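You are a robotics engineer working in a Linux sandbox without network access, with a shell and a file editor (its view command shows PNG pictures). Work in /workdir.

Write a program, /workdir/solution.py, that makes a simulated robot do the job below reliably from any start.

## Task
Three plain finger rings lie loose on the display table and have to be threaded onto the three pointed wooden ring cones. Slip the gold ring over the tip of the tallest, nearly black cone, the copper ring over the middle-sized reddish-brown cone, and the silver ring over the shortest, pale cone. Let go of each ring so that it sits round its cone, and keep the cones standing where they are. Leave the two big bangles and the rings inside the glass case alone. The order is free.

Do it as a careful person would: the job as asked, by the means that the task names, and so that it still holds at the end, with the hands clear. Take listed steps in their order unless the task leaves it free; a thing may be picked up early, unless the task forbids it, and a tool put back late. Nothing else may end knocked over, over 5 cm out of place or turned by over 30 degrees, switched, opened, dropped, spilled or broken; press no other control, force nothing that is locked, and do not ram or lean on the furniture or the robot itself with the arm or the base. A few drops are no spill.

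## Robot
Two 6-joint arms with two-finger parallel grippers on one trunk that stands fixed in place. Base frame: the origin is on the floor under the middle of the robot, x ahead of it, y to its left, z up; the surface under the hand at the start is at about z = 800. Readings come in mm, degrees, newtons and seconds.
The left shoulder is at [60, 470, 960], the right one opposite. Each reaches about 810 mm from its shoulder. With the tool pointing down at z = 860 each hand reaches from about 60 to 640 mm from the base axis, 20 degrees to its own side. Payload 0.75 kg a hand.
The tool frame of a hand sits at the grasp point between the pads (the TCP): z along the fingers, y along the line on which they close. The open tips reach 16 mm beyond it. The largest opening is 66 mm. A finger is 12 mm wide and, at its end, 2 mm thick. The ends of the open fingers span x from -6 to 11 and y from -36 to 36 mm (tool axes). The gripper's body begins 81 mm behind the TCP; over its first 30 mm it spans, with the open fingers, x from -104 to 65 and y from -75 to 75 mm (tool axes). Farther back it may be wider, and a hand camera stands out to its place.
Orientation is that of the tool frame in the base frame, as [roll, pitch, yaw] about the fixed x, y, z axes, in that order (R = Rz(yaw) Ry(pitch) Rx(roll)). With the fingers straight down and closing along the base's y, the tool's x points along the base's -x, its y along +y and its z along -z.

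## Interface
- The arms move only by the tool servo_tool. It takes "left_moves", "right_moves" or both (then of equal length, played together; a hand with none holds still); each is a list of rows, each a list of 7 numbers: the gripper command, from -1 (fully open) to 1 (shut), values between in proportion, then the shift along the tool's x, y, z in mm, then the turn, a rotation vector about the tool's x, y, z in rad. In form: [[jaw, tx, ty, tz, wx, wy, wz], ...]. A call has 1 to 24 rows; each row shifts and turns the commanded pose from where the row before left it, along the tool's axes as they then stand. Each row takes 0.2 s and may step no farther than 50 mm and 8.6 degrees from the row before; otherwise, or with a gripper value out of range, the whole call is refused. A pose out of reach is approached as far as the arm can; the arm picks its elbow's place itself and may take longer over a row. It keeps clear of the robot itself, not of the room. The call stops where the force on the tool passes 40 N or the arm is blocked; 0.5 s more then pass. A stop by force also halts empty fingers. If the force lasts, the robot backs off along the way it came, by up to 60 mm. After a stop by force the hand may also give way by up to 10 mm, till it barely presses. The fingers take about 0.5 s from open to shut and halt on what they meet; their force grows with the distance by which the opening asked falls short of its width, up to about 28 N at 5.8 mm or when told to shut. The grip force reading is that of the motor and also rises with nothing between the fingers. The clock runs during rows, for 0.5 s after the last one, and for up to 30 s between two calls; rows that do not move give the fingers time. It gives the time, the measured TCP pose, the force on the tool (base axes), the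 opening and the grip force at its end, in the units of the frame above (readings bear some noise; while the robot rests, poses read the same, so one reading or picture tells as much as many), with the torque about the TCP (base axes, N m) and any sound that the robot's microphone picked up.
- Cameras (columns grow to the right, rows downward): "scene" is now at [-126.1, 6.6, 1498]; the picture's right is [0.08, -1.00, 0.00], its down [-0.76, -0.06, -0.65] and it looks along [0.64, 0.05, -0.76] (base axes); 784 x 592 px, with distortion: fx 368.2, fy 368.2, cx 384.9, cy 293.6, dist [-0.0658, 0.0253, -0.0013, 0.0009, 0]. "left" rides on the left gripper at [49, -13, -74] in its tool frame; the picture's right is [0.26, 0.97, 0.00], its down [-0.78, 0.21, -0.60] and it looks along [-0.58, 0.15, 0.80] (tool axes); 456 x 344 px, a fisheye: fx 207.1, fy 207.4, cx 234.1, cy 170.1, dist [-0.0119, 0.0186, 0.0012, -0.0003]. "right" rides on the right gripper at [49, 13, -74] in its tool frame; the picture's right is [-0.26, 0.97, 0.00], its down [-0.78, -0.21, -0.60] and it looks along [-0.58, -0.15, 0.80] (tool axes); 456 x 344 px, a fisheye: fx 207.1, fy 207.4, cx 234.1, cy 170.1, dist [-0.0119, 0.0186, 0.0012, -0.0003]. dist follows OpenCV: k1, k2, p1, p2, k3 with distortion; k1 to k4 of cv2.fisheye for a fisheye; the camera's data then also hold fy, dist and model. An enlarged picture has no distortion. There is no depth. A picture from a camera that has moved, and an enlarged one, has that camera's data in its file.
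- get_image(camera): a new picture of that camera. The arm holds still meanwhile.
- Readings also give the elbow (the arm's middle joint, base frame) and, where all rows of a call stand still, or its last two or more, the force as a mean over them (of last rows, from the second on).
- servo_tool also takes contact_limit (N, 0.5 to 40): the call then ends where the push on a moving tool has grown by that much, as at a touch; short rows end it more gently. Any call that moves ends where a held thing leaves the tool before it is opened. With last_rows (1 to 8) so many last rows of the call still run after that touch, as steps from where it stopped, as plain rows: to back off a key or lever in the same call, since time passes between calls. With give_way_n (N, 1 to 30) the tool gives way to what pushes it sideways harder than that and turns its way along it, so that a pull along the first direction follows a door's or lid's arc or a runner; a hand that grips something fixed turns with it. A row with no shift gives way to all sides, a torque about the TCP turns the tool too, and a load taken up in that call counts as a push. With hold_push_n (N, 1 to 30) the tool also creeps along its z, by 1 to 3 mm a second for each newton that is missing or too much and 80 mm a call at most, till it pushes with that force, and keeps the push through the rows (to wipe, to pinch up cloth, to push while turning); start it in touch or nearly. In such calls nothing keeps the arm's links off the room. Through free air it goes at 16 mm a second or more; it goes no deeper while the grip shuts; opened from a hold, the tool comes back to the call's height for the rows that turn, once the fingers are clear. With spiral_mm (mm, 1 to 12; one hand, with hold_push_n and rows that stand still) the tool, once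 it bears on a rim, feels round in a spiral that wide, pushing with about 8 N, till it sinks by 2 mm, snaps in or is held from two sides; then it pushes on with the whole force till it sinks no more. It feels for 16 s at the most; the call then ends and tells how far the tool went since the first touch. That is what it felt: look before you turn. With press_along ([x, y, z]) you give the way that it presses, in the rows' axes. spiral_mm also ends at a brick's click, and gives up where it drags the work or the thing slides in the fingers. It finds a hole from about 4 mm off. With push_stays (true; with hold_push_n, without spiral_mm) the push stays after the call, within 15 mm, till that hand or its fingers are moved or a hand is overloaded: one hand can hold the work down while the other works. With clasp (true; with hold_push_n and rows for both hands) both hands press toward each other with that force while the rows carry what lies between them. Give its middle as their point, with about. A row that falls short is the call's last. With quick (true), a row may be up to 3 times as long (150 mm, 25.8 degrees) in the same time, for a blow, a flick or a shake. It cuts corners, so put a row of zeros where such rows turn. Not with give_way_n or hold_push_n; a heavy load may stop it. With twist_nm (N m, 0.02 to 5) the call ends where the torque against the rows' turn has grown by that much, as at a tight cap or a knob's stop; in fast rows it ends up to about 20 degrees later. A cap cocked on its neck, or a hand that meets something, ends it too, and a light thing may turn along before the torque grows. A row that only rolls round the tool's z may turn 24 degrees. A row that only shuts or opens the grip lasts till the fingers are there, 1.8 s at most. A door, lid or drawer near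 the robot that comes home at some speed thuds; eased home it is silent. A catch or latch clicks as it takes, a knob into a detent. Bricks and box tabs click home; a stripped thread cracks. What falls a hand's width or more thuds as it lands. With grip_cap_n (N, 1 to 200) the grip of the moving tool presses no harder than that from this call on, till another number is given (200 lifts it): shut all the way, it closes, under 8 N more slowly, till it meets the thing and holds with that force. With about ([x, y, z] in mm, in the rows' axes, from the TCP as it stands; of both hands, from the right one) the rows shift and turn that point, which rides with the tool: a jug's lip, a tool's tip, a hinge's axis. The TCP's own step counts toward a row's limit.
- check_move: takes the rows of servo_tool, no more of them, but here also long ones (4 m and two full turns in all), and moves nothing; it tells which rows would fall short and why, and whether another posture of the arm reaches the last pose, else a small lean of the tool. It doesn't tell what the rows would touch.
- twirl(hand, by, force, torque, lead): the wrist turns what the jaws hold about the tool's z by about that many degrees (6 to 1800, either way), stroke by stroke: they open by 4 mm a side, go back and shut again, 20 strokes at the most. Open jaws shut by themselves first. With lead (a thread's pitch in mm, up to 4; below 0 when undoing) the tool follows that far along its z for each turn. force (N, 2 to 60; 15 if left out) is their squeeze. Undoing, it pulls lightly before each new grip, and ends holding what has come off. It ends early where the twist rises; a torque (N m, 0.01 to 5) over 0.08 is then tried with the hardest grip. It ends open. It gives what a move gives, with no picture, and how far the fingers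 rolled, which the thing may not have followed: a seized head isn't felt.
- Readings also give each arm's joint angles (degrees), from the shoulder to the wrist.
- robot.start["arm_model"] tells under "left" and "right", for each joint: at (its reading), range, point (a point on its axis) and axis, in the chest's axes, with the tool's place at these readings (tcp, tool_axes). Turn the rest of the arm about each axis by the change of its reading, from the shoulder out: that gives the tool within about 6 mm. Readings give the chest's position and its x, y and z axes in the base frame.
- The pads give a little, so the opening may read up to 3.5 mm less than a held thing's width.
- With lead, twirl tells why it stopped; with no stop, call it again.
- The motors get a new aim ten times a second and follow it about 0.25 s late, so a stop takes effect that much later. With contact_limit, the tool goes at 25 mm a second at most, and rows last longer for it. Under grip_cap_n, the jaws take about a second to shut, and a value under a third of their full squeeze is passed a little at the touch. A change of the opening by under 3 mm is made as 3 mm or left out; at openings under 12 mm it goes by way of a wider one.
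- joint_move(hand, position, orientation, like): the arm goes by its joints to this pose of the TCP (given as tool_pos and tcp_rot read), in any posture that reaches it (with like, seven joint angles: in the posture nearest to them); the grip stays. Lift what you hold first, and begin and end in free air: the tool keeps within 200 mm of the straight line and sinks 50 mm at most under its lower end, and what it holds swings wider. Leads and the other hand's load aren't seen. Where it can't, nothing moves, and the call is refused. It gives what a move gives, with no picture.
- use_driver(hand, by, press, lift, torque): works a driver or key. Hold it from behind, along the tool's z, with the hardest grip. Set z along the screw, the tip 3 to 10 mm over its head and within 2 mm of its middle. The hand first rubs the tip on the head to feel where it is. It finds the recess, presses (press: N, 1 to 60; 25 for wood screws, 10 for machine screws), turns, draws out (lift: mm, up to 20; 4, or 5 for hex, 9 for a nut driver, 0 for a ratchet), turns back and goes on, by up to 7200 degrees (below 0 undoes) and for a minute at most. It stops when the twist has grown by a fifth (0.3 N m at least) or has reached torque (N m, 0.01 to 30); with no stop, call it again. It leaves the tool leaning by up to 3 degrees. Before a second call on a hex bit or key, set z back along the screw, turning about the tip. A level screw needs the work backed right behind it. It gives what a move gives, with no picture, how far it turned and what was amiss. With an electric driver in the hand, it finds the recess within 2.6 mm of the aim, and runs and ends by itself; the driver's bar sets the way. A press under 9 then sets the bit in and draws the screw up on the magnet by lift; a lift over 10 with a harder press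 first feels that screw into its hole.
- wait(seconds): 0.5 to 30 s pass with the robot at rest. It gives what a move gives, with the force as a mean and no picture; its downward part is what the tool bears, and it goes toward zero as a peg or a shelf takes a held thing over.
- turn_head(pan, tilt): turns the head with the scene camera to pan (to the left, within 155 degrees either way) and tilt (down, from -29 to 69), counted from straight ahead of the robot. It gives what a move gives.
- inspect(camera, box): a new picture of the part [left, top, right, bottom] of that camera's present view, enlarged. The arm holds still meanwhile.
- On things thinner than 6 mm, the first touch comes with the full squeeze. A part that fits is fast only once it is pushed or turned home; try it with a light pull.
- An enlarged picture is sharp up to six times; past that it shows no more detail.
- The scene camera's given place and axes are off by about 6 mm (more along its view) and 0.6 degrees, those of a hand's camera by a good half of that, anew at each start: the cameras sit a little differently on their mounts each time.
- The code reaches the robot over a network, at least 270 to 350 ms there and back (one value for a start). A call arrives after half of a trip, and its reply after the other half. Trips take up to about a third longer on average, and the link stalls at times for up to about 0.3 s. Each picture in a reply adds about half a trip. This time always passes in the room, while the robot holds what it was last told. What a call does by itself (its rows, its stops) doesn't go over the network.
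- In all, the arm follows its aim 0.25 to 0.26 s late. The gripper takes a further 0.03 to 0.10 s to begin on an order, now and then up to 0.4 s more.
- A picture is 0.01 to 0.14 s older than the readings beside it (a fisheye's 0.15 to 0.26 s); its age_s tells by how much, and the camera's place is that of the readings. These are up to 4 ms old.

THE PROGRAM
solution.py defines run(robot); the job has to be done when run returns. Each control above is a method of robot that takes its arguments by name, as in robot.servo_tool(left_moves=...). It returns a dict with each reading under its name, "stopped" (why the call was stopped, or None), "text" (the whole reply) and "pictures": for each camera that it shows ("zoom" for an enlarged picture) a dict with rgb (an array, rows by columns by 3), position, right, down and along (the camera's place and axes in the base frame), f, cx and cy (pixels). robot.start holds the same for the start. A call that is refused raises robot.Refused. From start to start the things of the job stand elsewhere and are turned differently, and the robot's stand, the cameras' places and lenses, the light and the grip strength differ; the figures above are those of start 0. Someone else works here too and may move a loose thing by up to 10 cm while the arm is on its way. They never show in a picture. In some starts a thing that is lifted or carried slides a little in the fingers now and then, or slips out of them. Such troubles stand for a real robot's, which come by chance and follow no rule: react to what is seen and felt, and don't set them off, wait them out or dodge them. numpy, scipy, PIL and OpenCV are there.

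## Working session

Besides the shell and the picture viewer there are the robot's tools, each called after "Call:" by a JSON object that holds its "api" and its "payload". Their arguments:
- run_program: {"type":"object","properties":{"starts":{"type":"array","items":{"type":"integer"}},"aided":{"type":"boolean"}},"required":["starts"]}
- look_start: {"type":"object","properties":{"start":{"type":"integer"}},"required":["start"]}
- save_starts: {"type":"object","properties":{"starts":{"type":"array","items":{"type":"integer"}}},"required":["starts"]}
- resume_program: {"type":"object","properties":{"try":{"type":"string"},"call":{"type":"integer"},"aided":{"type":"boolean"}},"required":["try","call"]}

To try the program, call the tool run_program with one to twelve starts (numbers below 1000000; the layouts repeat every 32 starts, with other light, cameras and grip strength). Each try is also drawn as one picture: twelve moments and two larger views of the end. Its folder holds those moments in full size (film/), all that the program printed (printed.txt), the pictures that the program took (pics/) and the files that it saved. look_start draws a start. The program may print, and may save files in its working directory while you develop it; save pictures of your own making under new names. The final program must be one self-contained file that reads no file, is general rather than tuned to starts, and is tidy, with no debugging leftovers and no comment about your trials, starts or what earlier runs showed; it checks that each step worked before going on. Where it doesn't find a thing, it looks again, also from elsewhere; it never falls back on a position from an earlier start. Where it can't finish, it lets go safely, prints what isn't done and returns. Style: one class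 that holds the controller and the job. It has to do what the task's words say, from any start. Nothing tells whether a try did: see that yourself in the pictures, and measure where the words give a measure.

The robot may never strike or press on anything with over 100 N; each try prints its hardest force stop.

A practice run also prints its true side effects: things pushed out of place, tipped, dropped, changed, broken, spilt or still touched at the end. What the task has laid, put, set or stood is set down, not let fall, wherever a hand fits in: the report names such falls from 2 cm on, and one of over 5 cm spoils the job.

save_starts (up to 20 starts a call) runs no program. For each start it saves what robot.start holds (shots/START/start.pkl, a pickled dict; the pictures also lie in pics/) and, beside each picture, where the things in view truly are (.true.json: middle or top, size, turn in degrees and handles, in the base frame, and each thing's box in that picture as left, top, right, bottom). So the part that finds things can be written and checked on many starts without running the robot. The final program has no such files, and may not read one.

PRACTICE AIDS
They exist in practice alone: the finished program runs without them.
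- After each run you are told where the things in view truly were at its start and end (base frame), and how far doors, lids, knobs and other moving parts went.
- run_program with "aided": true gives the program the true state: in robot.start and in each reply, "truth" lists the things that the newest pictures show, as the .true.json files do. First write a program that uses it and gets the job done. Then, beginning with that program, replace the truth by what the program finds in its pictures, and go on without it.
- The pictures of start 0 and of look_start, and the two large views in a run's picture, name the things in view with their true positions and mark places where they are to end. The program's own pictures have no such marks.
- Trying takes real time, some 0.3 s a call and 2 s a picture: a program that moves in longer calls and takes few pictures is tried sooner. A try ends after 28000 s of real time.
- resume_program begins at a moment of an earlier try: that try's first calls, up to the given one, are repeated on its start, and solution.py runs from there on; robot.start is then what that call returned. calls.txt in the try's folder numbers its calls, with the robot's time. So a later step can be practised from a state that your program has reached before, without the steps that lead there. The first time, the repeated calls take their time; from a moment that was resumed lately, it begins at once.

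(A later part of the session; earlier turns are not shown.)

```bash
    """The metal whose tint is nearest to the ring's, and how far from it the ring's is."""
    tint = ring_tint(view, pose)
    misses = {metal: np.linalg.norm(tint - value) for metal, value in METAL_TINTS.items()}
    return min(misses.items(), key=lambda item: item[1])


def worn_ring_score(view, foot, height):
    """How clearly a ring shows round the cone at about the height where it comes to rest."""
    seat = upright(foot + UP * (seat_height(height) + RING_HEIGHT))
    changes = (grid(2.0, 0.5)[:, None] + grid(0.4, 0.1, first=3)).reshape(-1, 5)
    poses = np.vstack([seat + changes + upright(UP * z) for z in (-3, 0, 3, 6)])
    return agreement(view, worn_ring_outline(), poses, 0.15).max()


def clutter_round(view, ring):
    """Places near a ring where the picture shows something other than the bare table."""
    offsets = grid(50, 3)[:, :3]
    points = at_height(ring, TABLE_Z) + offsets[np.linalg.norm(offsets, axis=1) > 18]
    tones = np.log(sample(view.rgb, project(view, points)[None])[0] + 10)
    tones -= np.median(tones, axis=0)
    return points[(np.ptp(tones, axis=1) > 0.3) | (tones.mean(1) < -0.9)]


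def clearance(grip, axes, balls):
    """The least gap between the hand and some balls, given as rows of x, y, z, radius."""
    local = ((balls[:, :3] - grip) @ axes + GRIP)[:, None]
    outside = np.maximum(HAND_BOXES[:, 0] - local, local - HAND_BOXES[:, 1])
    gaps = np.linalg.norm(np.maximum(outside, 0), axis=2) + np.minimum(outside.max(2), 0)
    return np.min(gaps - balls[:, 3:], initial=100.0)


def forward(arm, angles):
    """The TCP, the tool's axes and the Jacobian at these joint angles."""
    rotation, shift, axes, points = np.eye(3), np.zeros(3), [], []
    for axis, point, angle in zip(arm.joint_axes, arm.joint_points, angles - arm.model_angles):
        axes.append(rotation @ axis)
        points.append(rotation @ point + shift)
        step = turn(axis * angle)
        rotation, shift = rotation @ step, shift + rotation @ (point - step @ point)
    tcp = rotation @ arm.model_tcp + shift
    return tcp, rotation @ arm.model_axes, np.hstack([np.cross(axes, tcp - points), axes]).T


def inverse(arm, grip, axes, angles):
    """The joint angles near the given ones that bring the fingertips to this pose."""
    for _ in range(30):
        tcp, now, jacobian = forward(arm, angles)
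        error = np.r_[grip - axes @ GRIP - tcp, turn_vector(axes @ now.T)]
        if np.abs(error).max() < 1e-5:
            return angles
        step = np.linalg.solve(jacobian, error)
        angles = angles + step / max(1.0, np.abs(step).max() / 0.2)
    raise RuntimeError(f"the {arm.name} arm cannot reach {np.round(grip)}")


def heading_to(arm, point):
    return np.arctan2(point[1] - arm.shoulder[1], point[0] - arm.shoulder[0])


def tilt_error(arm, grip):
    """Turns the hand's axes as read into its true ones. It swings round with the arm."""
    return turn(turn(UP * heading_to(arm, grip)) @ arm.tilt)


class RingThreader:
    """The arm controller and the job. A step that fails raises RuntimeError."""

    def __init__(self, robot):
        self.robot = robot
        self.head = robot.start["pictures"]["scene"]
        self.arms = [self.describe_arm(name) for name in ("left", "right")]
        self.rings, self.cones, self.done = {}, {}, set()
        self.read(robot.start)
        for arm in self.arms:
            self.reset_command(arm)
            arm.eye = (arm.lens["position"] - arm.grip) @ arm.axes
            arm.eye_axes = picture_axes(arm.lens) @ arm.axes

    # Moving.

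    def describe_arm(self, name):
        start = self.robot.start
        model, chest = start["arm_model"][name], np.array(start["chest position"])
        return SimpleNamespace(
            name=name, lens=start["pictures"][name], shoulder=model["point"][1] + chest,
            joint_points=(model["point"] + chest)[JOINTS],
            joint_axes=unit(np.array(model["axis"])[JOINTS]),
            model_angles=np.radians(model["at"])[JOINTS], model_tcp=model["tcp"] + chest,
            model_axes=turn(turn_vector(np.transpose(model["tool_axes"]))),
            lag=np.c_[np.zeros(6), FRICTION], opening=MAX_OPENING, tilt=np.zeros(3),
            offset=np.zeros(3), calibrated=False, parked=False)

    def read(self, reply):
        for arm in self.arms:
            axes = Rotation.from_euler("xyz", reply[arm.name + "_tcp_rot"], degrees=True).as_matrix()
            angles = np.radians(reply[arm.name + "_joint angles"])[JOINTS]
            arm.grip = reply[arm.name + "_tool_pos"] + axes @ GRIP
            arm.axes = tilt_error(arm, arm.grip) @ axes
            arm.width = reply[arm.name + "_width"]
            # The pose is read more finely than the joints, unless the elbow is nearly straight.
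            arm.angles = inverse(arm, arm.grip, axes, angles) if angles[2] > 0.5 else angles

    def reset_command(self, arm):
        """Takes the command to be where the arm stands; the next move shows the true sag."""
        arm.command = arm.angles
        arm.lag_doubt = np.array([np.diag(drift ** 2) for drift in LAG_DRIFT * [3, 1]])

    def play(self, arm, commands):
        """Sends joint commands as rows of tool steps."""
        poses = [forward(arm, angles) for angles in [arm.command, *commands]]
        jaw = 1 - 2 * arm.opening / MAX_OPENING
        rows = [np.r_[jaw, (tcp - start) @ before, turn_vector(before.T @ axes)].tolist()
                for (start, before, _), (tcp, axes, _) in zip(poses, poses[1:])]
        arm.parked = False
        for first in range(0, len(rows), 24):
            moves = {arm.name + "_moves": rows[first:first + 24]}
            reply = self.robot.servo_tool(**moves, grip_cap_n=GRIP_FORCE)
            self.read(reply)
            arm.command = commands[first:first + 24][-1]
            if reply["stopped"]:
                self.reset_command(arm)
                raise RuntimeError(f"the {arm.name} arm was stopped: {reply['stopped']}")

    def follow(self, arm, path, learn=True):
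        """Moves along a joint path, with each joint's command leading it by its lag."""
        start, anchor, way, commands = arm.angles, arm.angles, np.zeros(6), []
        for before, angles in zip([start, *path], path):
            moved = np.abs(angles - anchor) > 7e-4
            new_way = np.where(moved, np.sign(angles - anchor), way)
            lead = arm.lag[:, 0] + new_way * arm.lag[:, 1]
            if not commands or np.any(new_way[1:3] != way[1:3]):
                commands.append(before + lead)
            commands.append(angles + lead)
            anchor, way = np.where(moved, angles, anchor), new_way
        self.play(arm, commands + commands[-1:] * 2)
        if learn:
            self.learn_lag(arm, way, np.abs(arm.angles - start)[1:3].max())

    def learn_lag(self, arm, way, travel):
        """One Kalman step per joint on its sag and friction, which drift with the posture."""
        for j, seen in enumerate(arm.command - arm.angles):
            doubt = arm.lag_doubt[j] + np.diag(LAG_DRIFT[j] ** 2) * min(travel + 0.02, 1)
            row = np.array([1, way[j]]) * abs(way[j])
            gain = doubt @ row / (row @ doubt @ row + LAG_NOISE[j] ** 2)
            arm.lag[j] += gain * (seen - row @ arm.lag[j])
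            arm.lag_doubt[j] = doubt - np.outer(gain, row @ doubt)

    def glide(self, arm, goal, axes, pace=28.0, learn=True):
        """Takes the fingertips straight to the goal, easing in and out; pace is mm a row."""
        swing = turn_vector(axes @ arm.axes.T)
        rows = max(np.linalg.norm(goal - arm.grip) / pace, np.linalg.norm(swing) / 0.11)
        path = [arm.angles]
        for t in np.linspace(0, 1, int(1.5 * rows) + 3)[1:]:
            share = t * t * (3 - 2 * t)
            grip = arm.grip + share * (goal - arm.grip)
            as_read = tilt_error(arm, grip).T @ turn(swing * share) @ arm.axes
            path.append(inverse(arm, grip, as_read, path[-1]))
        self.follow(arm, path[1:], learn)

    def nudge(self, arm, goal, learn=True):
        """A small shift that leaves the shoulder, which sticks the most, at rest."""
        jacobian, free = forward(arm, arm.angles)[2], [0, 2, 4]
        levers = (jacobian[:3] + np.cross(jacobian[3:].T, arm.axes @ GRIP).T)[:, free]
        turns = np.linalg.solve(levers, goal - arm.grip)
        step = np.zeros(6)
        step[free] = turns * (np.abs(turns) * np.linalg.norm(levers, axis=0) > 0.5)
        self.follow(arm, [arm.angles + step / 2, arm.angles + step], learn)

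    def reach(self, arm, goal, axes, pace, tolerance):
        self.glide(arm, goal, axes, pace)
        for _ in range(4):
            miss = np.linalg.norm(goal - arm.grip)
            if miss < tolerance:
                break
            if miss > 5:
                self.glide(arm, goal, axes, 4)
            else:
                self.nudge(arm, goal)

    def set_opening(self, arm, opening):
        arm.opening = opening
        self.play(arm, [arm.command] * 5)

    def rise(self, arm):
        if arm.grip[2] < TRAVEL_Z - 8:
            self.reach(arm, at_height(arm.grip, TRAVEL_Z), arm.axes, 10, 6)

    def travel(self, arm, goal, axes):
        """Goes to the goal above the cones, never winding the wrist up the long way."""
        self.rise(arm)
        if np.linalg.norm(turn_vector(axes @ arm.axes.T)) > 1.7:
            midway = (arm.grip + goal) / 2
            self.glide(arm, midway, tool_axes(heading_to(arm, midway), np.arccos(-axes[2, 2])))
        self.glide(arm, goal, axes)

    def park(self):
        """Takes both hands to the sides, out of the head camera's and each other's way."""
        for arm in self.arms:
            if not arm.parked:
                self.travel(arm, arm.shoulder + [240, 0, 70], tool_axes(0, 0))
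                arm.parked = True

    # Looking.

    def zoom(self, camera, lens, origin, axes, point, radius):
        """An enlarged view of what lies within the radius of the point."""
        local = axes @ (point - origin)
        matrix = np.array([[lens["f"], 0, lens["cx"]],
                           [0, lens.get("fy", lens["f"]), lens["cy"]], [0, 0, 1]])
        model = cv2.fisheye if lens.get("model") == "fisheye" else cv2
        pixel = model.projectPoints(local[None, None], np.zeros(3), np.zeros(3), matrix,
                                    np.array(lens.get("dist", np.zeros(4)), float))[0].ravel()
        size = np.array(lens["rgb"].shape[1::-1])
        half = min(lens["f"] * radius / np.linalg.norm(local) / size[0], 0.5) * size
        pixel = np.clip(pixel, half, size - half)
        box = np.rint(np.r_[pixel - half, pixel + half]).astype(int).tolist()
        picture = self.robot.inspect(camera=camera, box=box)["pictures"]["zoom"]
        return make_view(picture, origin, axes)

    def head_view(self, point, radius):
        return self.zoom("scene", self.head, self.head["position"], picture_axes(self.head),
                         point, radius)

    def hand_view(self, arm, point, radius):
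        return self.zoom(arm.name, arm.lens, arm.grip + arm.axes @ arm.eye,
                         arm.eye_axes @ arm.axes.T, point, radius)

    def calibrate_camera(self, arm):
        """Measures where the hand camera truly sits by looking at the fingertips."""
        view = self.zoom(arm.name, arm.lens, arm.eye, arm.eye_axes, np.zeros(3), arm.width / 2 + 28)
        outline = finger_outline(arm.width)
        pose = search(view, outline, np.zeros(5), grid(10, 0.5), 0.3, 16)
        pose, support = fit(view, outline, pose, [5, 5, 5, 0, 0])
        if support > 0.7:
            arm.eye, arm.calibrated = arm.eye - pose[:3], True

    def level_by(self, arm, pose):
        """Learns the hand's tilt error from a thing on the table; returns where that is."""
        correction = np.cross(axis_of(pose), UP)
        arm.tilt = arm.tilt + correction @ turn(UP * heading_to(arm, arm.grip))
        arm.axes = turn(correction) @ arm.axes
        return arm.grip + turn(correction) @ (pose[:3] - arm.grip)

    def spot_things(self, view, middle, radius, depth=0.0, tilt=0.0):
        """Notes the loose rings and the cones that the view shows round the middle."""
        places = upright(middle) + grid(radius, 2.0)
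        for place in likely_places(view, ring_outline(3), places + upright(UP * RING_HEIGHT), 5):
            pose, support = fit_ring(view, place, 2, depth)
            metal, miss = ring_metal(view, pose)
            known, score = self.rings.get(metal), support - miss
            if support > 0.6 and metal not in self.done and (not known or score > known.score):
                self.rings[metal] = SimpleNamespace(place=pose[:3], score=score,
                                                    clutter=clutter_round(view, pose))
        typical = cone_outline(np.mean(list(CONE_HEIGHTS.values())), 3)
        for place in likely_places(view, typical, places, 5):
            fits = {metal: fit_cone(view, place, height, 10, depth, tilt)
                    for metal, height in CONE_HEIGHTS.items()}
            metal, (pose, score) = max(fits.items(), key=lambda item: item[1][1])
            known = self.cones.get(metal)
            if score > 0.55 and (not known or score > known.score):
                self.cones[metal] = SimpleNamespace(place=pose[:3], score=score)

    def all_found(self, held):
        return all(metal in self.cones and (metal in self.rings or metal in self.done | {held})
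                   for metal in CONE_HEIGHTS)

    def survey(self, held=None):
        """Finds everything anew, first with the head camera, then with those on the hands."""
        self.park()
        self.rings, self.cones = {}, {}
        for y in (-440, -220, 0, 220, 440):
            middle = np.array([390, y, TABLE_Z])
            self.spot_things(self.head_view(middle, 220), middle, 215)
        for arm in self.arms:
            for x, y in ((330, 400), (330, 220), (330, 50), (440, 130), (470, 330)):
                if self.all_found(held) or arm.opening == 0:
                    break
                middle = np.array([x, np.sign(arm.shoulder[1]) * y, TABLE_Z])
                self.travel(arm, middle + UP * 170, tool_axes(heading_to(arm, middle), 0.2))
                self.spot_things(self.hand_view(arm, middle, 130), middle, 150, 12, 0.2)
            self.park()

    def ring_is_on(self, metal):
        foot, height = self.cones[metal].place, CONE_HEIGHTS[metal]
        view = self.head_view(foot + UP * height / 2, 90)
        pose, support = fit_cone(view, upright(foot), height, 30)
        return support > 0.45 and worn_ring_score(view, pose[:3], height) > 0.6

    # Planning.

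    def best_posture(self, arm, grip, lean, cones, clutter):
        """The cost and axes of the heading that is in reach and keeps clearest of things."""
        balls = np.array([[*(self.cones[metal].place + UP * share * CONE_HEIGHTS[metal]),
                           CONE_FOOT + share * (CONE_TIP - CONE_FOOT)]
                          for metal in cones for share in np.linspace(0, 1, 12)]).reshape(-1, 4)
        low_things = np.c_[clutter + UP * 12, np.full(len(clutter), 2.0)]
        options = [(np.inf, None)]
        for twist in np.radians(np.arange(-120, 121, 10)):
            axes = tool_axes(heading_to(arm, grip) + twist, lean)
            wrist = grip - axes @ (GRIP + UP * WRIST_LENGTH) - arm.shoulder
            spans = np.linalg.norm([wrist, wrist + UP * (TRAVEL_Z - grip[2])], axis=1)
            gap = clearance(grip, axes, balls)
            if WRIST_REACH[0] < spans.min() and spans.max() < WRIST_REACH[1] and gap > 2:
                cost = (abs(twist) + 0.02 * max(0, 25 - gap) ** 2
                        + 0.2 * max(0, 8 - clearance(grip, axes, low_things))
                        + 0.02 * max(0, spans.max() - WRIST_REACH[1] + 30))
                options.append((cost, axes))
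        return min(options, key=lambda option: option[0])

    def posture_at_cone(self, arm, metal, lean):
        seat = self.cones[metal].place + UP * seat_height(CONE_HEIGHTS[metal])
        return self.best_posture(arm, seat, lean, set(self.cones) - {metal}, np.zeros((0, 3)))

    def plan(self, metal):
        """Picks an arm, and one lean for both ends of the trip so that the ring stays level."""
        ring, options = self.rings[metal], []
        for arm in self.arms:
            for lean in np.radians(np.arange(0, 46, 5)):
                cost, axes = self.best_posture(arm, ring.place - UP * RING_HEIGHT / 2, lean,
                                               self.cones, ring.clutter)
                cost += self.posture_at_cone(arm, metal, lean)[0] + 4 * lean
                options.append((cost, arm, lean, axes))
        cost, arm, lean, axes = min(options, key=lambda option: option[0])
        if np.isinf(cost):
            raise RuntimeError("no arm gets at both the ring and its cone")
        return arm, lean, axes

    # The job.

    def sight_ring(self, arm, place, radius):
        """Where the top of the ring that lies near this place is, by the hand camera."""
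        near = arm.grip[2] - place[2] < 40
        view = self.hand_view(arm, place, radius + 18)
        pose, support = fit_ring(view, upright(place), radius, min(radius, 14), 0.1 * near)
        if support < 0.55:
            raise RuntimeError("the ring is not where it was seen")
        return view, pose

    def pick(self, arm, metal, lean, axes):
        """Comes down on the ring in stages, measuring it anew at each, and lifts it."""
        place = self.rings[metal].place + arm.offset
        arm.opening = WORK_OPENING
        self.travel(arm, at_height(place, TRAVEL_Z), axes)
        for radius, height in ((40, 60), (16, 22)):
            if not arm.calibrated:
                self.calibrate_camera(arm)
            place = self.sight_ring(arm, place, radius)[1][:3]
            self.reach(arm, place + UP * height, axes, 10, 4)
        view, pose = self.sight_ring(arm, place, 10)
        place, found = self.level_by(arm, pose), ring_metal(view, pose)[0]
        if found in self.rings and np.linalg.norm(place - self.rings[found].place) < 40:
            arm.offset = place - self.rings[found].place
        if found != metal or not arm.calibrated:
            raise RuntimeError("the hand camera does not confirm the ring between the fingers")
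        self.straddle(arm, place, lean, axes)
        self.set_opening(arm, 0)
        if not self.holds_ring(arm):
            raise RuntimeError("the fingers missed the ring")
        self.rise(arm)

    def straddle(self, arm, place, lean, axes):
        """Sets the open fingertips lightly on the table, one on either side of the ring."""
        across, along = axes[:, 1], np.cross(UP, axes[:, 1])
        # A leaning fingertip reaches the table with one corner, so the ring goes nearer to that.
        shift = along * 4 * min(lean / 0.5, 1) + at_height(axes @ UP * RING_HEIGHT / 2, 0)
        drop = -(axes @ (FINGER_CORNERS[2] - GRIP))[2]
        to_stance = UP * (drop - RING_HEIGHT) - shift
        for _ in range(5):
            self.reach(arm, place + to_stance + UP * 10, axes, 4, 1.5)
            place = self.sight_ring(arm, place, 5)[1][:3]
            self.glide(arm, place + to_stance - UP, axes, 2, learn=False)
            for _ in range(4):
                place = self.sight_ring(arm, place, 5)[1][:3]
                miss = arm.grip - place - to_stance
                if abs(miss @ along) > 2 or abs(miss @ across) > 4:
                    break
                if miss[2] < 0.8:
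                    arm.last_stance = arm.grip, axes
                    return
                self.nudge(arm, arm.grip - UP * (miss[2] + 1))
        raise RuntimeError("the fingertips did not come down beside the ring")

    def holds_ring(self, arm):
        return arm.opening == 0 and abs(arm.width - 2 * RING_OUTER + 1) < 3.5

    def sight_held_ring(self, arm):
        """The middle of the held ring, from the fingertips, and its axis, in tool axes."""
        view = self.hand_view(arm, arm.grip, 26)
        pose = upright(arm.grip + UP * RING_HEIGHT / 2)
        along = np.cross(UP, arm.axes[:, 1])[:2]
        changes = np.vstack([grid(9, 1.0) + np.r_[0, 0, 0, along * slope]
                             for slope in np.tan(np.radians(np.arange(-20, 41, 5))) * -1])
        pose = search(view, ring_outline(6), pose, changes, 0.35)
        pose, support = fit_ring(view, pose, 0, 5, 0.2)
        if support < 0.5 or not self.holds_ring(arm):
            raise RuntimeError("the ring does not sit properly in the fingers")
        axis = axis_of(pose)
        return (pose[:3] - axis * RING_HEIGHT / 2 - arm.grip) @ arm.axes, axis @ arm.axes

    def sight_cone(self, arm, foot, height, radius):
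        """Where the foot of the cone that stands near this place is, by the hand camera."""
        view = self.hand_view(arm, foot + UP * height * 0.6, radius + 32)
        pose, support = fit_cone(view, upright(foot), height, radius, min(radius, 14),
                                 min(radius, 22) / height)
        if support < 0.45:
            raise RuntimeError("the cone is not where it was seen")
        return self.level_by(arm, pose)

    def thread(self, arm, metal, lean):
        """Centres the held ring over its cone, lowers it almost to its seat and lets go."""
        height, foot = CONE_HEIGHTS[metal], self.cones[metal].place + arm.offset
        axes = self.posture_at_cone(arm, metal, lean)[1]
        if axes is None:
            raise RuntimeError("the cone is out of reach")
        middle, axis = self.sight_held_ring(arm)
        self.travel(arm, at_height(foot, TRAVEL_Z), axes)
        foot = self.sight_cone(arm, foot, height, 35)
        for _ in range(5):
            self.reach(arm, foot + UP * (height + 16) - axes @ middle, axes, 6, 1.0)
            middle, axis = self.sight_held_ring(arm)
            foot = self.sight_cone(arm, foot, height, 6)
            if np.linalg.norm((arm.grip + arm.axes @ middle - foot)[:2]) < 1.5:
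                break
        else:
            raise RuntimeError("the ring does not come to rest over the tip")
        self.glide(arm, foot + UP * (height - 3) - axes @ middle, axes, 3)
        self.glide(arm, foot + UP * (seat_height(height) + 10) - axes @ middle, axes, 3)
        self.sight_cone(arm, foot, height, 4)
        self.set_opening(arm, WORK_OPENING)
        self.rise(arm)

    def run(self):
        self.park()
        self.robot.turn_head(pan=0, tilt=55)
        self.head = self.robot.get_image(camera="scene")["pictures"]["scene"]
        self.survey()
        for metal in list(CONE_HEIGHTS) * 3:
            if metal in self.done or metal not in self.rings or metal not in self.cones:
                continue
            try:
                arm, lean, axes = self.plan(metal)
                self.pick(arm, metal, lean, axes)
                self.thread(arm, metal, lean)
                self.park()
                if not self.ring_is_on(metal):
                    raise RuntimeError("it does not show on its cone")
                self.done.add(metal)
                print(f"The {metal} ring sits on its cone.")
            except (RuntimeError, self.robot.Refused) as trouble:
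                print(f"The {metal} ring: {trouble}.")
                if self.holds_ring(arm):
                    return
                self.survey()
        self.park()


def run(robot):
    RingThreader(robot).run()
E
cat > src/dev.py <<'E'


# ---- development wrapper ----
import pickle as _pk, sys as _sys, time as _time
np.set_printoptions(precision=1,suppress=True,linewidth=200)
_LOG=[];_FITS=[];_VIEWS=[];_MOVES=[]
def _log(*a): _LOG.append(' '.join(str(x) for x in a))
_print=print
def print(*a): _print(*a); _log('PRINT',*a)
_mv=make_view
def make_view(picture,origin,axes):
    v=_mv(picture,origin,axes); v.id=len(_VIEWS)
    f=_sys._getframe(1); names=[]
    while f: names.append(f.f_code.co_name); f=f.f_back
    _VIEWS.append(dict(pic={k:picture[k] for k in('f','cx','cy')},png=cv2.imencode('.png',picture['rgb'])[1],origin=origin,axes=axes,by=[n for n in names if n not in('w','zoom','hand_view','head_view')][:2])); return v
_fit=fit
def fit(view,outline,guess,spread):
    p,s=_fit(view,outline,guess,spread)
    _FITS.append(dict(view=view.id,pose=p,sup=s,uv=trace(view,outline,p)[0][0],by=_sys._getframe(1).f_code.co_name))
    if _VIEWS[view.id]['by'][0]!='survey' or s>.45: _log('   fit',view.id,_VIEWS[view.id]['by'][0],_FITS[-1]['by'],p[:3],np.degrees(p[3:]),'%.2f'%s)
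    return p,s
def _wrapf(name,keep=False):
    f=globals()[name]
    def w(*a,**k):
        if keep: _VIEWS[a[0].id].setdefault('calls',[]).append((name,a[1:],k))
        r=f(*a,**k)
        if not keep: _log('   ',name,a[0].id,np.round(r,2).tolist())
        return r
    globals()[name]=w
_wrapf('ring_tint');_wrapf('worn_ring_score');_wrapf('fit_cone',True);_wrapf('fit_ring',True)
def _wrap(name,after):
    f=getattr(RingThreader,name,None)
    if f is None: return
    def w(s,*a,**k):
        r=f(s,*a,**k); after(s,r,*a,**k); return r
    setattr(RingThreader,name,w)
_R={}
def _rd(s,r,reply):
    _R['r']=reply
    x=[l for l in reply['text'].split('\n') if not l.startswith(('left_','right_','t:','chest','head','left joints','right joints'))]
    if x: _log('TEXT',reply['t'],x)
_wrap('read',_rd)
def _mvlog(tag):
    def g(s,r,arm,goal,*a,**k):
        by=_sys._getframe(2).f_code.co_name; _MOVES.append((tag,by,a[1:],arm.grip-goal))
        _log(' ',_R['r']['t'],tag,by,arm.name[0],goal,'err',arm.grip-goal,'F',np.array(_R['r'][arm.name+'_wrist_force']).round(),'w',arm.width)
    return g
_wrap('glide',_mvlog('glide'));_wrap('nudge',_mvlog('nudge'))
_wrap('set_opening',lambda s,r,arm,o:_log('  opening',o,arm.width,_R['r'][arm.name+'_finger_force'],arm.grip))
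_wrap('plan',lambda s,r,m:_log('PLAN',m,r[0].name,'lean %.0f'%np.degrees(r[1]),'twist %.0f'%np.degrees(np.arctan2(-r[2][0,1],r[2][1,1])-heading_to(r[0],s.rings[m].place)),'clutter',len(s.rings[m].clutter)))
_wrap('survey',lambda s,r,*a,**k:_log('SURVEY',*[f'{t}{m[0]} {x.place[:2]} {x.score:.2f}' for t,D in(('R',s.rings),('C',s.cones)) for m,x in D.items()]))
_wrap('sight_ring',lambda s,r,arm,*a:_log('   ring-grip',(r[1][:3]-arm.grip)@arm.axes))
_wrap('sight_held_ring',lambda s,r,arm,*a:_log('   HELD',r[0],np.degrees(arm.axes@r[1])[:2]))
_wrap('level_by',lambda s,r,arm,*a:_log('   level',np.degrees(arm.tilt),r,'rel',r-arm.grip))
def run(robot):
    t=_time.process_time()
    try: RingThreader(robot).run()
    finally:
        _log('cpu',_time.process_time()-t)
        open('log.txt','w').write('\n'.join(_LOG)+'\n'); _pk.dump(dict(fits=_FITS,views=_VIEWS,moves=_MOVES),open('data.pkl','wb'))
E
cat > t1.py <<'E'
import sys,time; sys.path.insert(0,'src')
import main as M; from main import *; from sheet import *
np.set_printoptions(precision=2,suppress=True,linewidth=200)
rt=M.ring_tint; ft=M.fit
for st in('006_start1','006_start4','006_start20','006_start23','004_start2','004_start3'):
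    d=load(st); s=RingThreader(SimpleNamespace(start=d['start'])); t=time.time(); L=[]
    def f2(v,o,g,sp):
        r=ft(v,o,g,sp); L.append((sys._getframe(1).f_code.co_name[4],*r[0][:2].round().astype(int).tolist(),round(float(r[1]),2))); return r
    M.fit=f2
    M.ring_tint=lambda v,p:(L.append(L.pop()+tuple(rt(v,p).astype(float).round(2).tolist())),rt(v,p))[1]
    for p,y in zip([p for p in d['pics'] if p['tag']=='tile'],(-450,-150,150,450)):
        v=make_view(p['pic'],p['pic']['position'],picture_axes(p['pic'])); s.spot_things(v,np.array([390,y,800.]),215)
    print(st,'%.1f s'%(time.time()-t),p['pic']['rgb'].shape,pixels_per_mm(v,np.array([390,y,800.])),*[f'{t}{m[0]} {x.place[:2].round()} {x.score:.2f}' for t,D in(('R',s.rings),('C',s.cones)) for m,x in D.items()])
    print('   ',[l[1:] for l in L if l[0]=='r' and l[3]>.45]); print('   ',sorted([l[3] for l in L if l[0]=='c'])[::-1][:14])
    for m in s.rings:
        a,l,ax=s.plan(m); print('    ',m,a.name,round(np.degrees(l)),round(np.degrees(np.arctan2(-ax[0,1],ax[1,1])-heading_to(a,s.rings[m].place))),len(s.rings[m].clutter),end='')
    print()
E
python3 t1.py
```

```text
006_start1 2.4 s (591, 784, 3) 1.5607476171886776 Rc [264.   1.] 0.73 Rs [ 253. -119.] 0.91 Rg [391.  47.] 0.67 Cc [477. -22.] 0.96 Cs [ 283. -238.] 0.89 Cg [431. 238.] 0.97
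    [(529, -522, 0.55, 0.07, -0.01), (527, -547, 0.51, -0.01, -0.03), (264, 1, 0.96, -0.38, -0.48), (253, -119, 0.92, 0.01, 0.0), (391, 46, 0.54, -0.18, -0.72), (597, -101, 0.49, 0.0, 0.0), (599, -145, 0.48, 0.02, 0.01), (264, 1, 0.97, -0.37, -0.49), (391, 47, 1.0, -0.19, -0.88)]
    [0.97, 0.96, 0.95, 0.89, 0.7, 0.55, 0.53, 0.52, 0.51, 0.5, 0.43, 0.37, 0.35, 0.34]
     copper right 25 0 0     silver right 0 -20 54     gold left 5 0 0
006_start4 2.4 s (591, 784, 3) 1.5590443073430167 Rs [ 260. -325.] 0.78 Rg [273.  90.] 0.79 Cc [292. -27.] 0.96 Cs [ 397. -143.] 0.89 Cg [355. 247.] 0.97
    [(260, -325, 0.69, -0.01, -0.04), (524, -602, 0.48, -0.04, -0.04), (527, -577, 0.55, 0.05, -0.03), (264, -174, 0.91, -0.41, -0.58), (260, -325, 0.82, -0.01, -0.05), (273, 90, 0.96, -0.17, -0.72)]
    [0.97, 0.97, 0.96, 0.91, 0.89, 0.58, 0.53, 0.51, 0.47, 0.43, 0.34, 0.33, 0.31, 0.29]
     silver right 0 0 0     gold left 0 0 0
006_start20 2.9 s (591, 784, 3) 1.5503176937376875 Rs [ 338. -331.] 0.67 Rg [287. 158.] 0.71 Cs [ 470. -142.] 0.90 Cg [402. 236.] 0.95 Cc [336.  76.] 0.93
    [(338, -331, 0.62, -0.02, -0.04), (566, -568, 0.56, 0.06, -0.01), (348, -24, 0.92, -0.41, -0.59), (338, -331, 0.71, -0.01, -0.04), (348, -24, 0.95, -0.41, -0.6), (287, 158, 0.91, -0.18, -0.74)]
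    [0.95, 0.93, 0.9, 0.75, 0.49, 0.49, 0.41, 0.36, 0.33, 0.32, 0.3, 0.3, 0.3, 0.28]
     silver right 0 0 0     gold left 0 0 0
006_start23 2.7 s (591, 784, 3) 1.5520939321095308 Rs [ 275. -393.] 0.63 Rg [247.  43.] 0.79 Cs [ 419. -274.] 0.91 Cc [433. -36.] 0.98 Cg [387. 145.] 0.96
    [(275, -393, 0.68, -0.01, -0.05), (521, -465, 0.64, 0.04, -0.05), (518, -490, 0.51, -0.02, -0.02), (312, -175, 0.85, -0.43, -0.59), (471, -56, 0.48, 0.02, -0.02), (247, 43, 0.96, -0.2, -0.71)]
    [0.98, 0.96, 0.91, 0.9, 0.77, 0.58, 0.52, 0.49, 0.49, 0.46, 0.39, 0.38, 0.36, 0.36]
     silver right 0 0 0     gold left 0 0 13
004_start2 2.9 s (591, 784, 3) 1.6950325813233345 Rs [ 289. -379.] 0.73 Rg [ 247. -130.] 0.66 Cg [399.  20.] 0.98 Cc [385. -51.] 0.93 Cs [ 402. -227.] 0.86
    [(289, -379, 0.81, -0.01, -0.07), (520, -546, 0.53, -0.02, -0.02), (523, -521, 0.53, 0.04, -0.0), (247, -130, 0.93, -0.4, -0.53), (378, 154, 0.87, -0.19, -0.88)]
    [0.98, 0.97, 0.93, 0.86, 0.53, 0.5, 0.47, 0.45, 0.43, 0.43, 0.36, 0.35, 0.27, 0.18]
     silver right 0 0 0     gold right 20 0 0
004_start3 2.2 s (591, 784, 3) 1.6918562501135546 Rc [277.  29.] 0.70 Rs [290. -30.] 0.84 Rg [275. 241.] 0.75 Cg [383. 351.] 0.97 Cc [405. 165.] 0.95 Cs [392.  51.] 0.85
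    [(524, -471, 0.53, 0.04, -0.01), (277, 29, 0.87, -0.37, -0.43), (290, -30, 0.86, -0.0, -0.02), (277, 29, 0.91, -0.39, -0.45), (275, 241, 0.93, -0.18, -0.72), (290, -30, 0.75, -0.01, -0.02)]
    [0.97, 0.96, 0.95, 0.85, 0.69, 0.58, 0.54, 0.53, 0.47, 0.46, 0.27, 0.19]
     copper left 0 0 0     silver left 5 0 0     gold left 0 0 0
```

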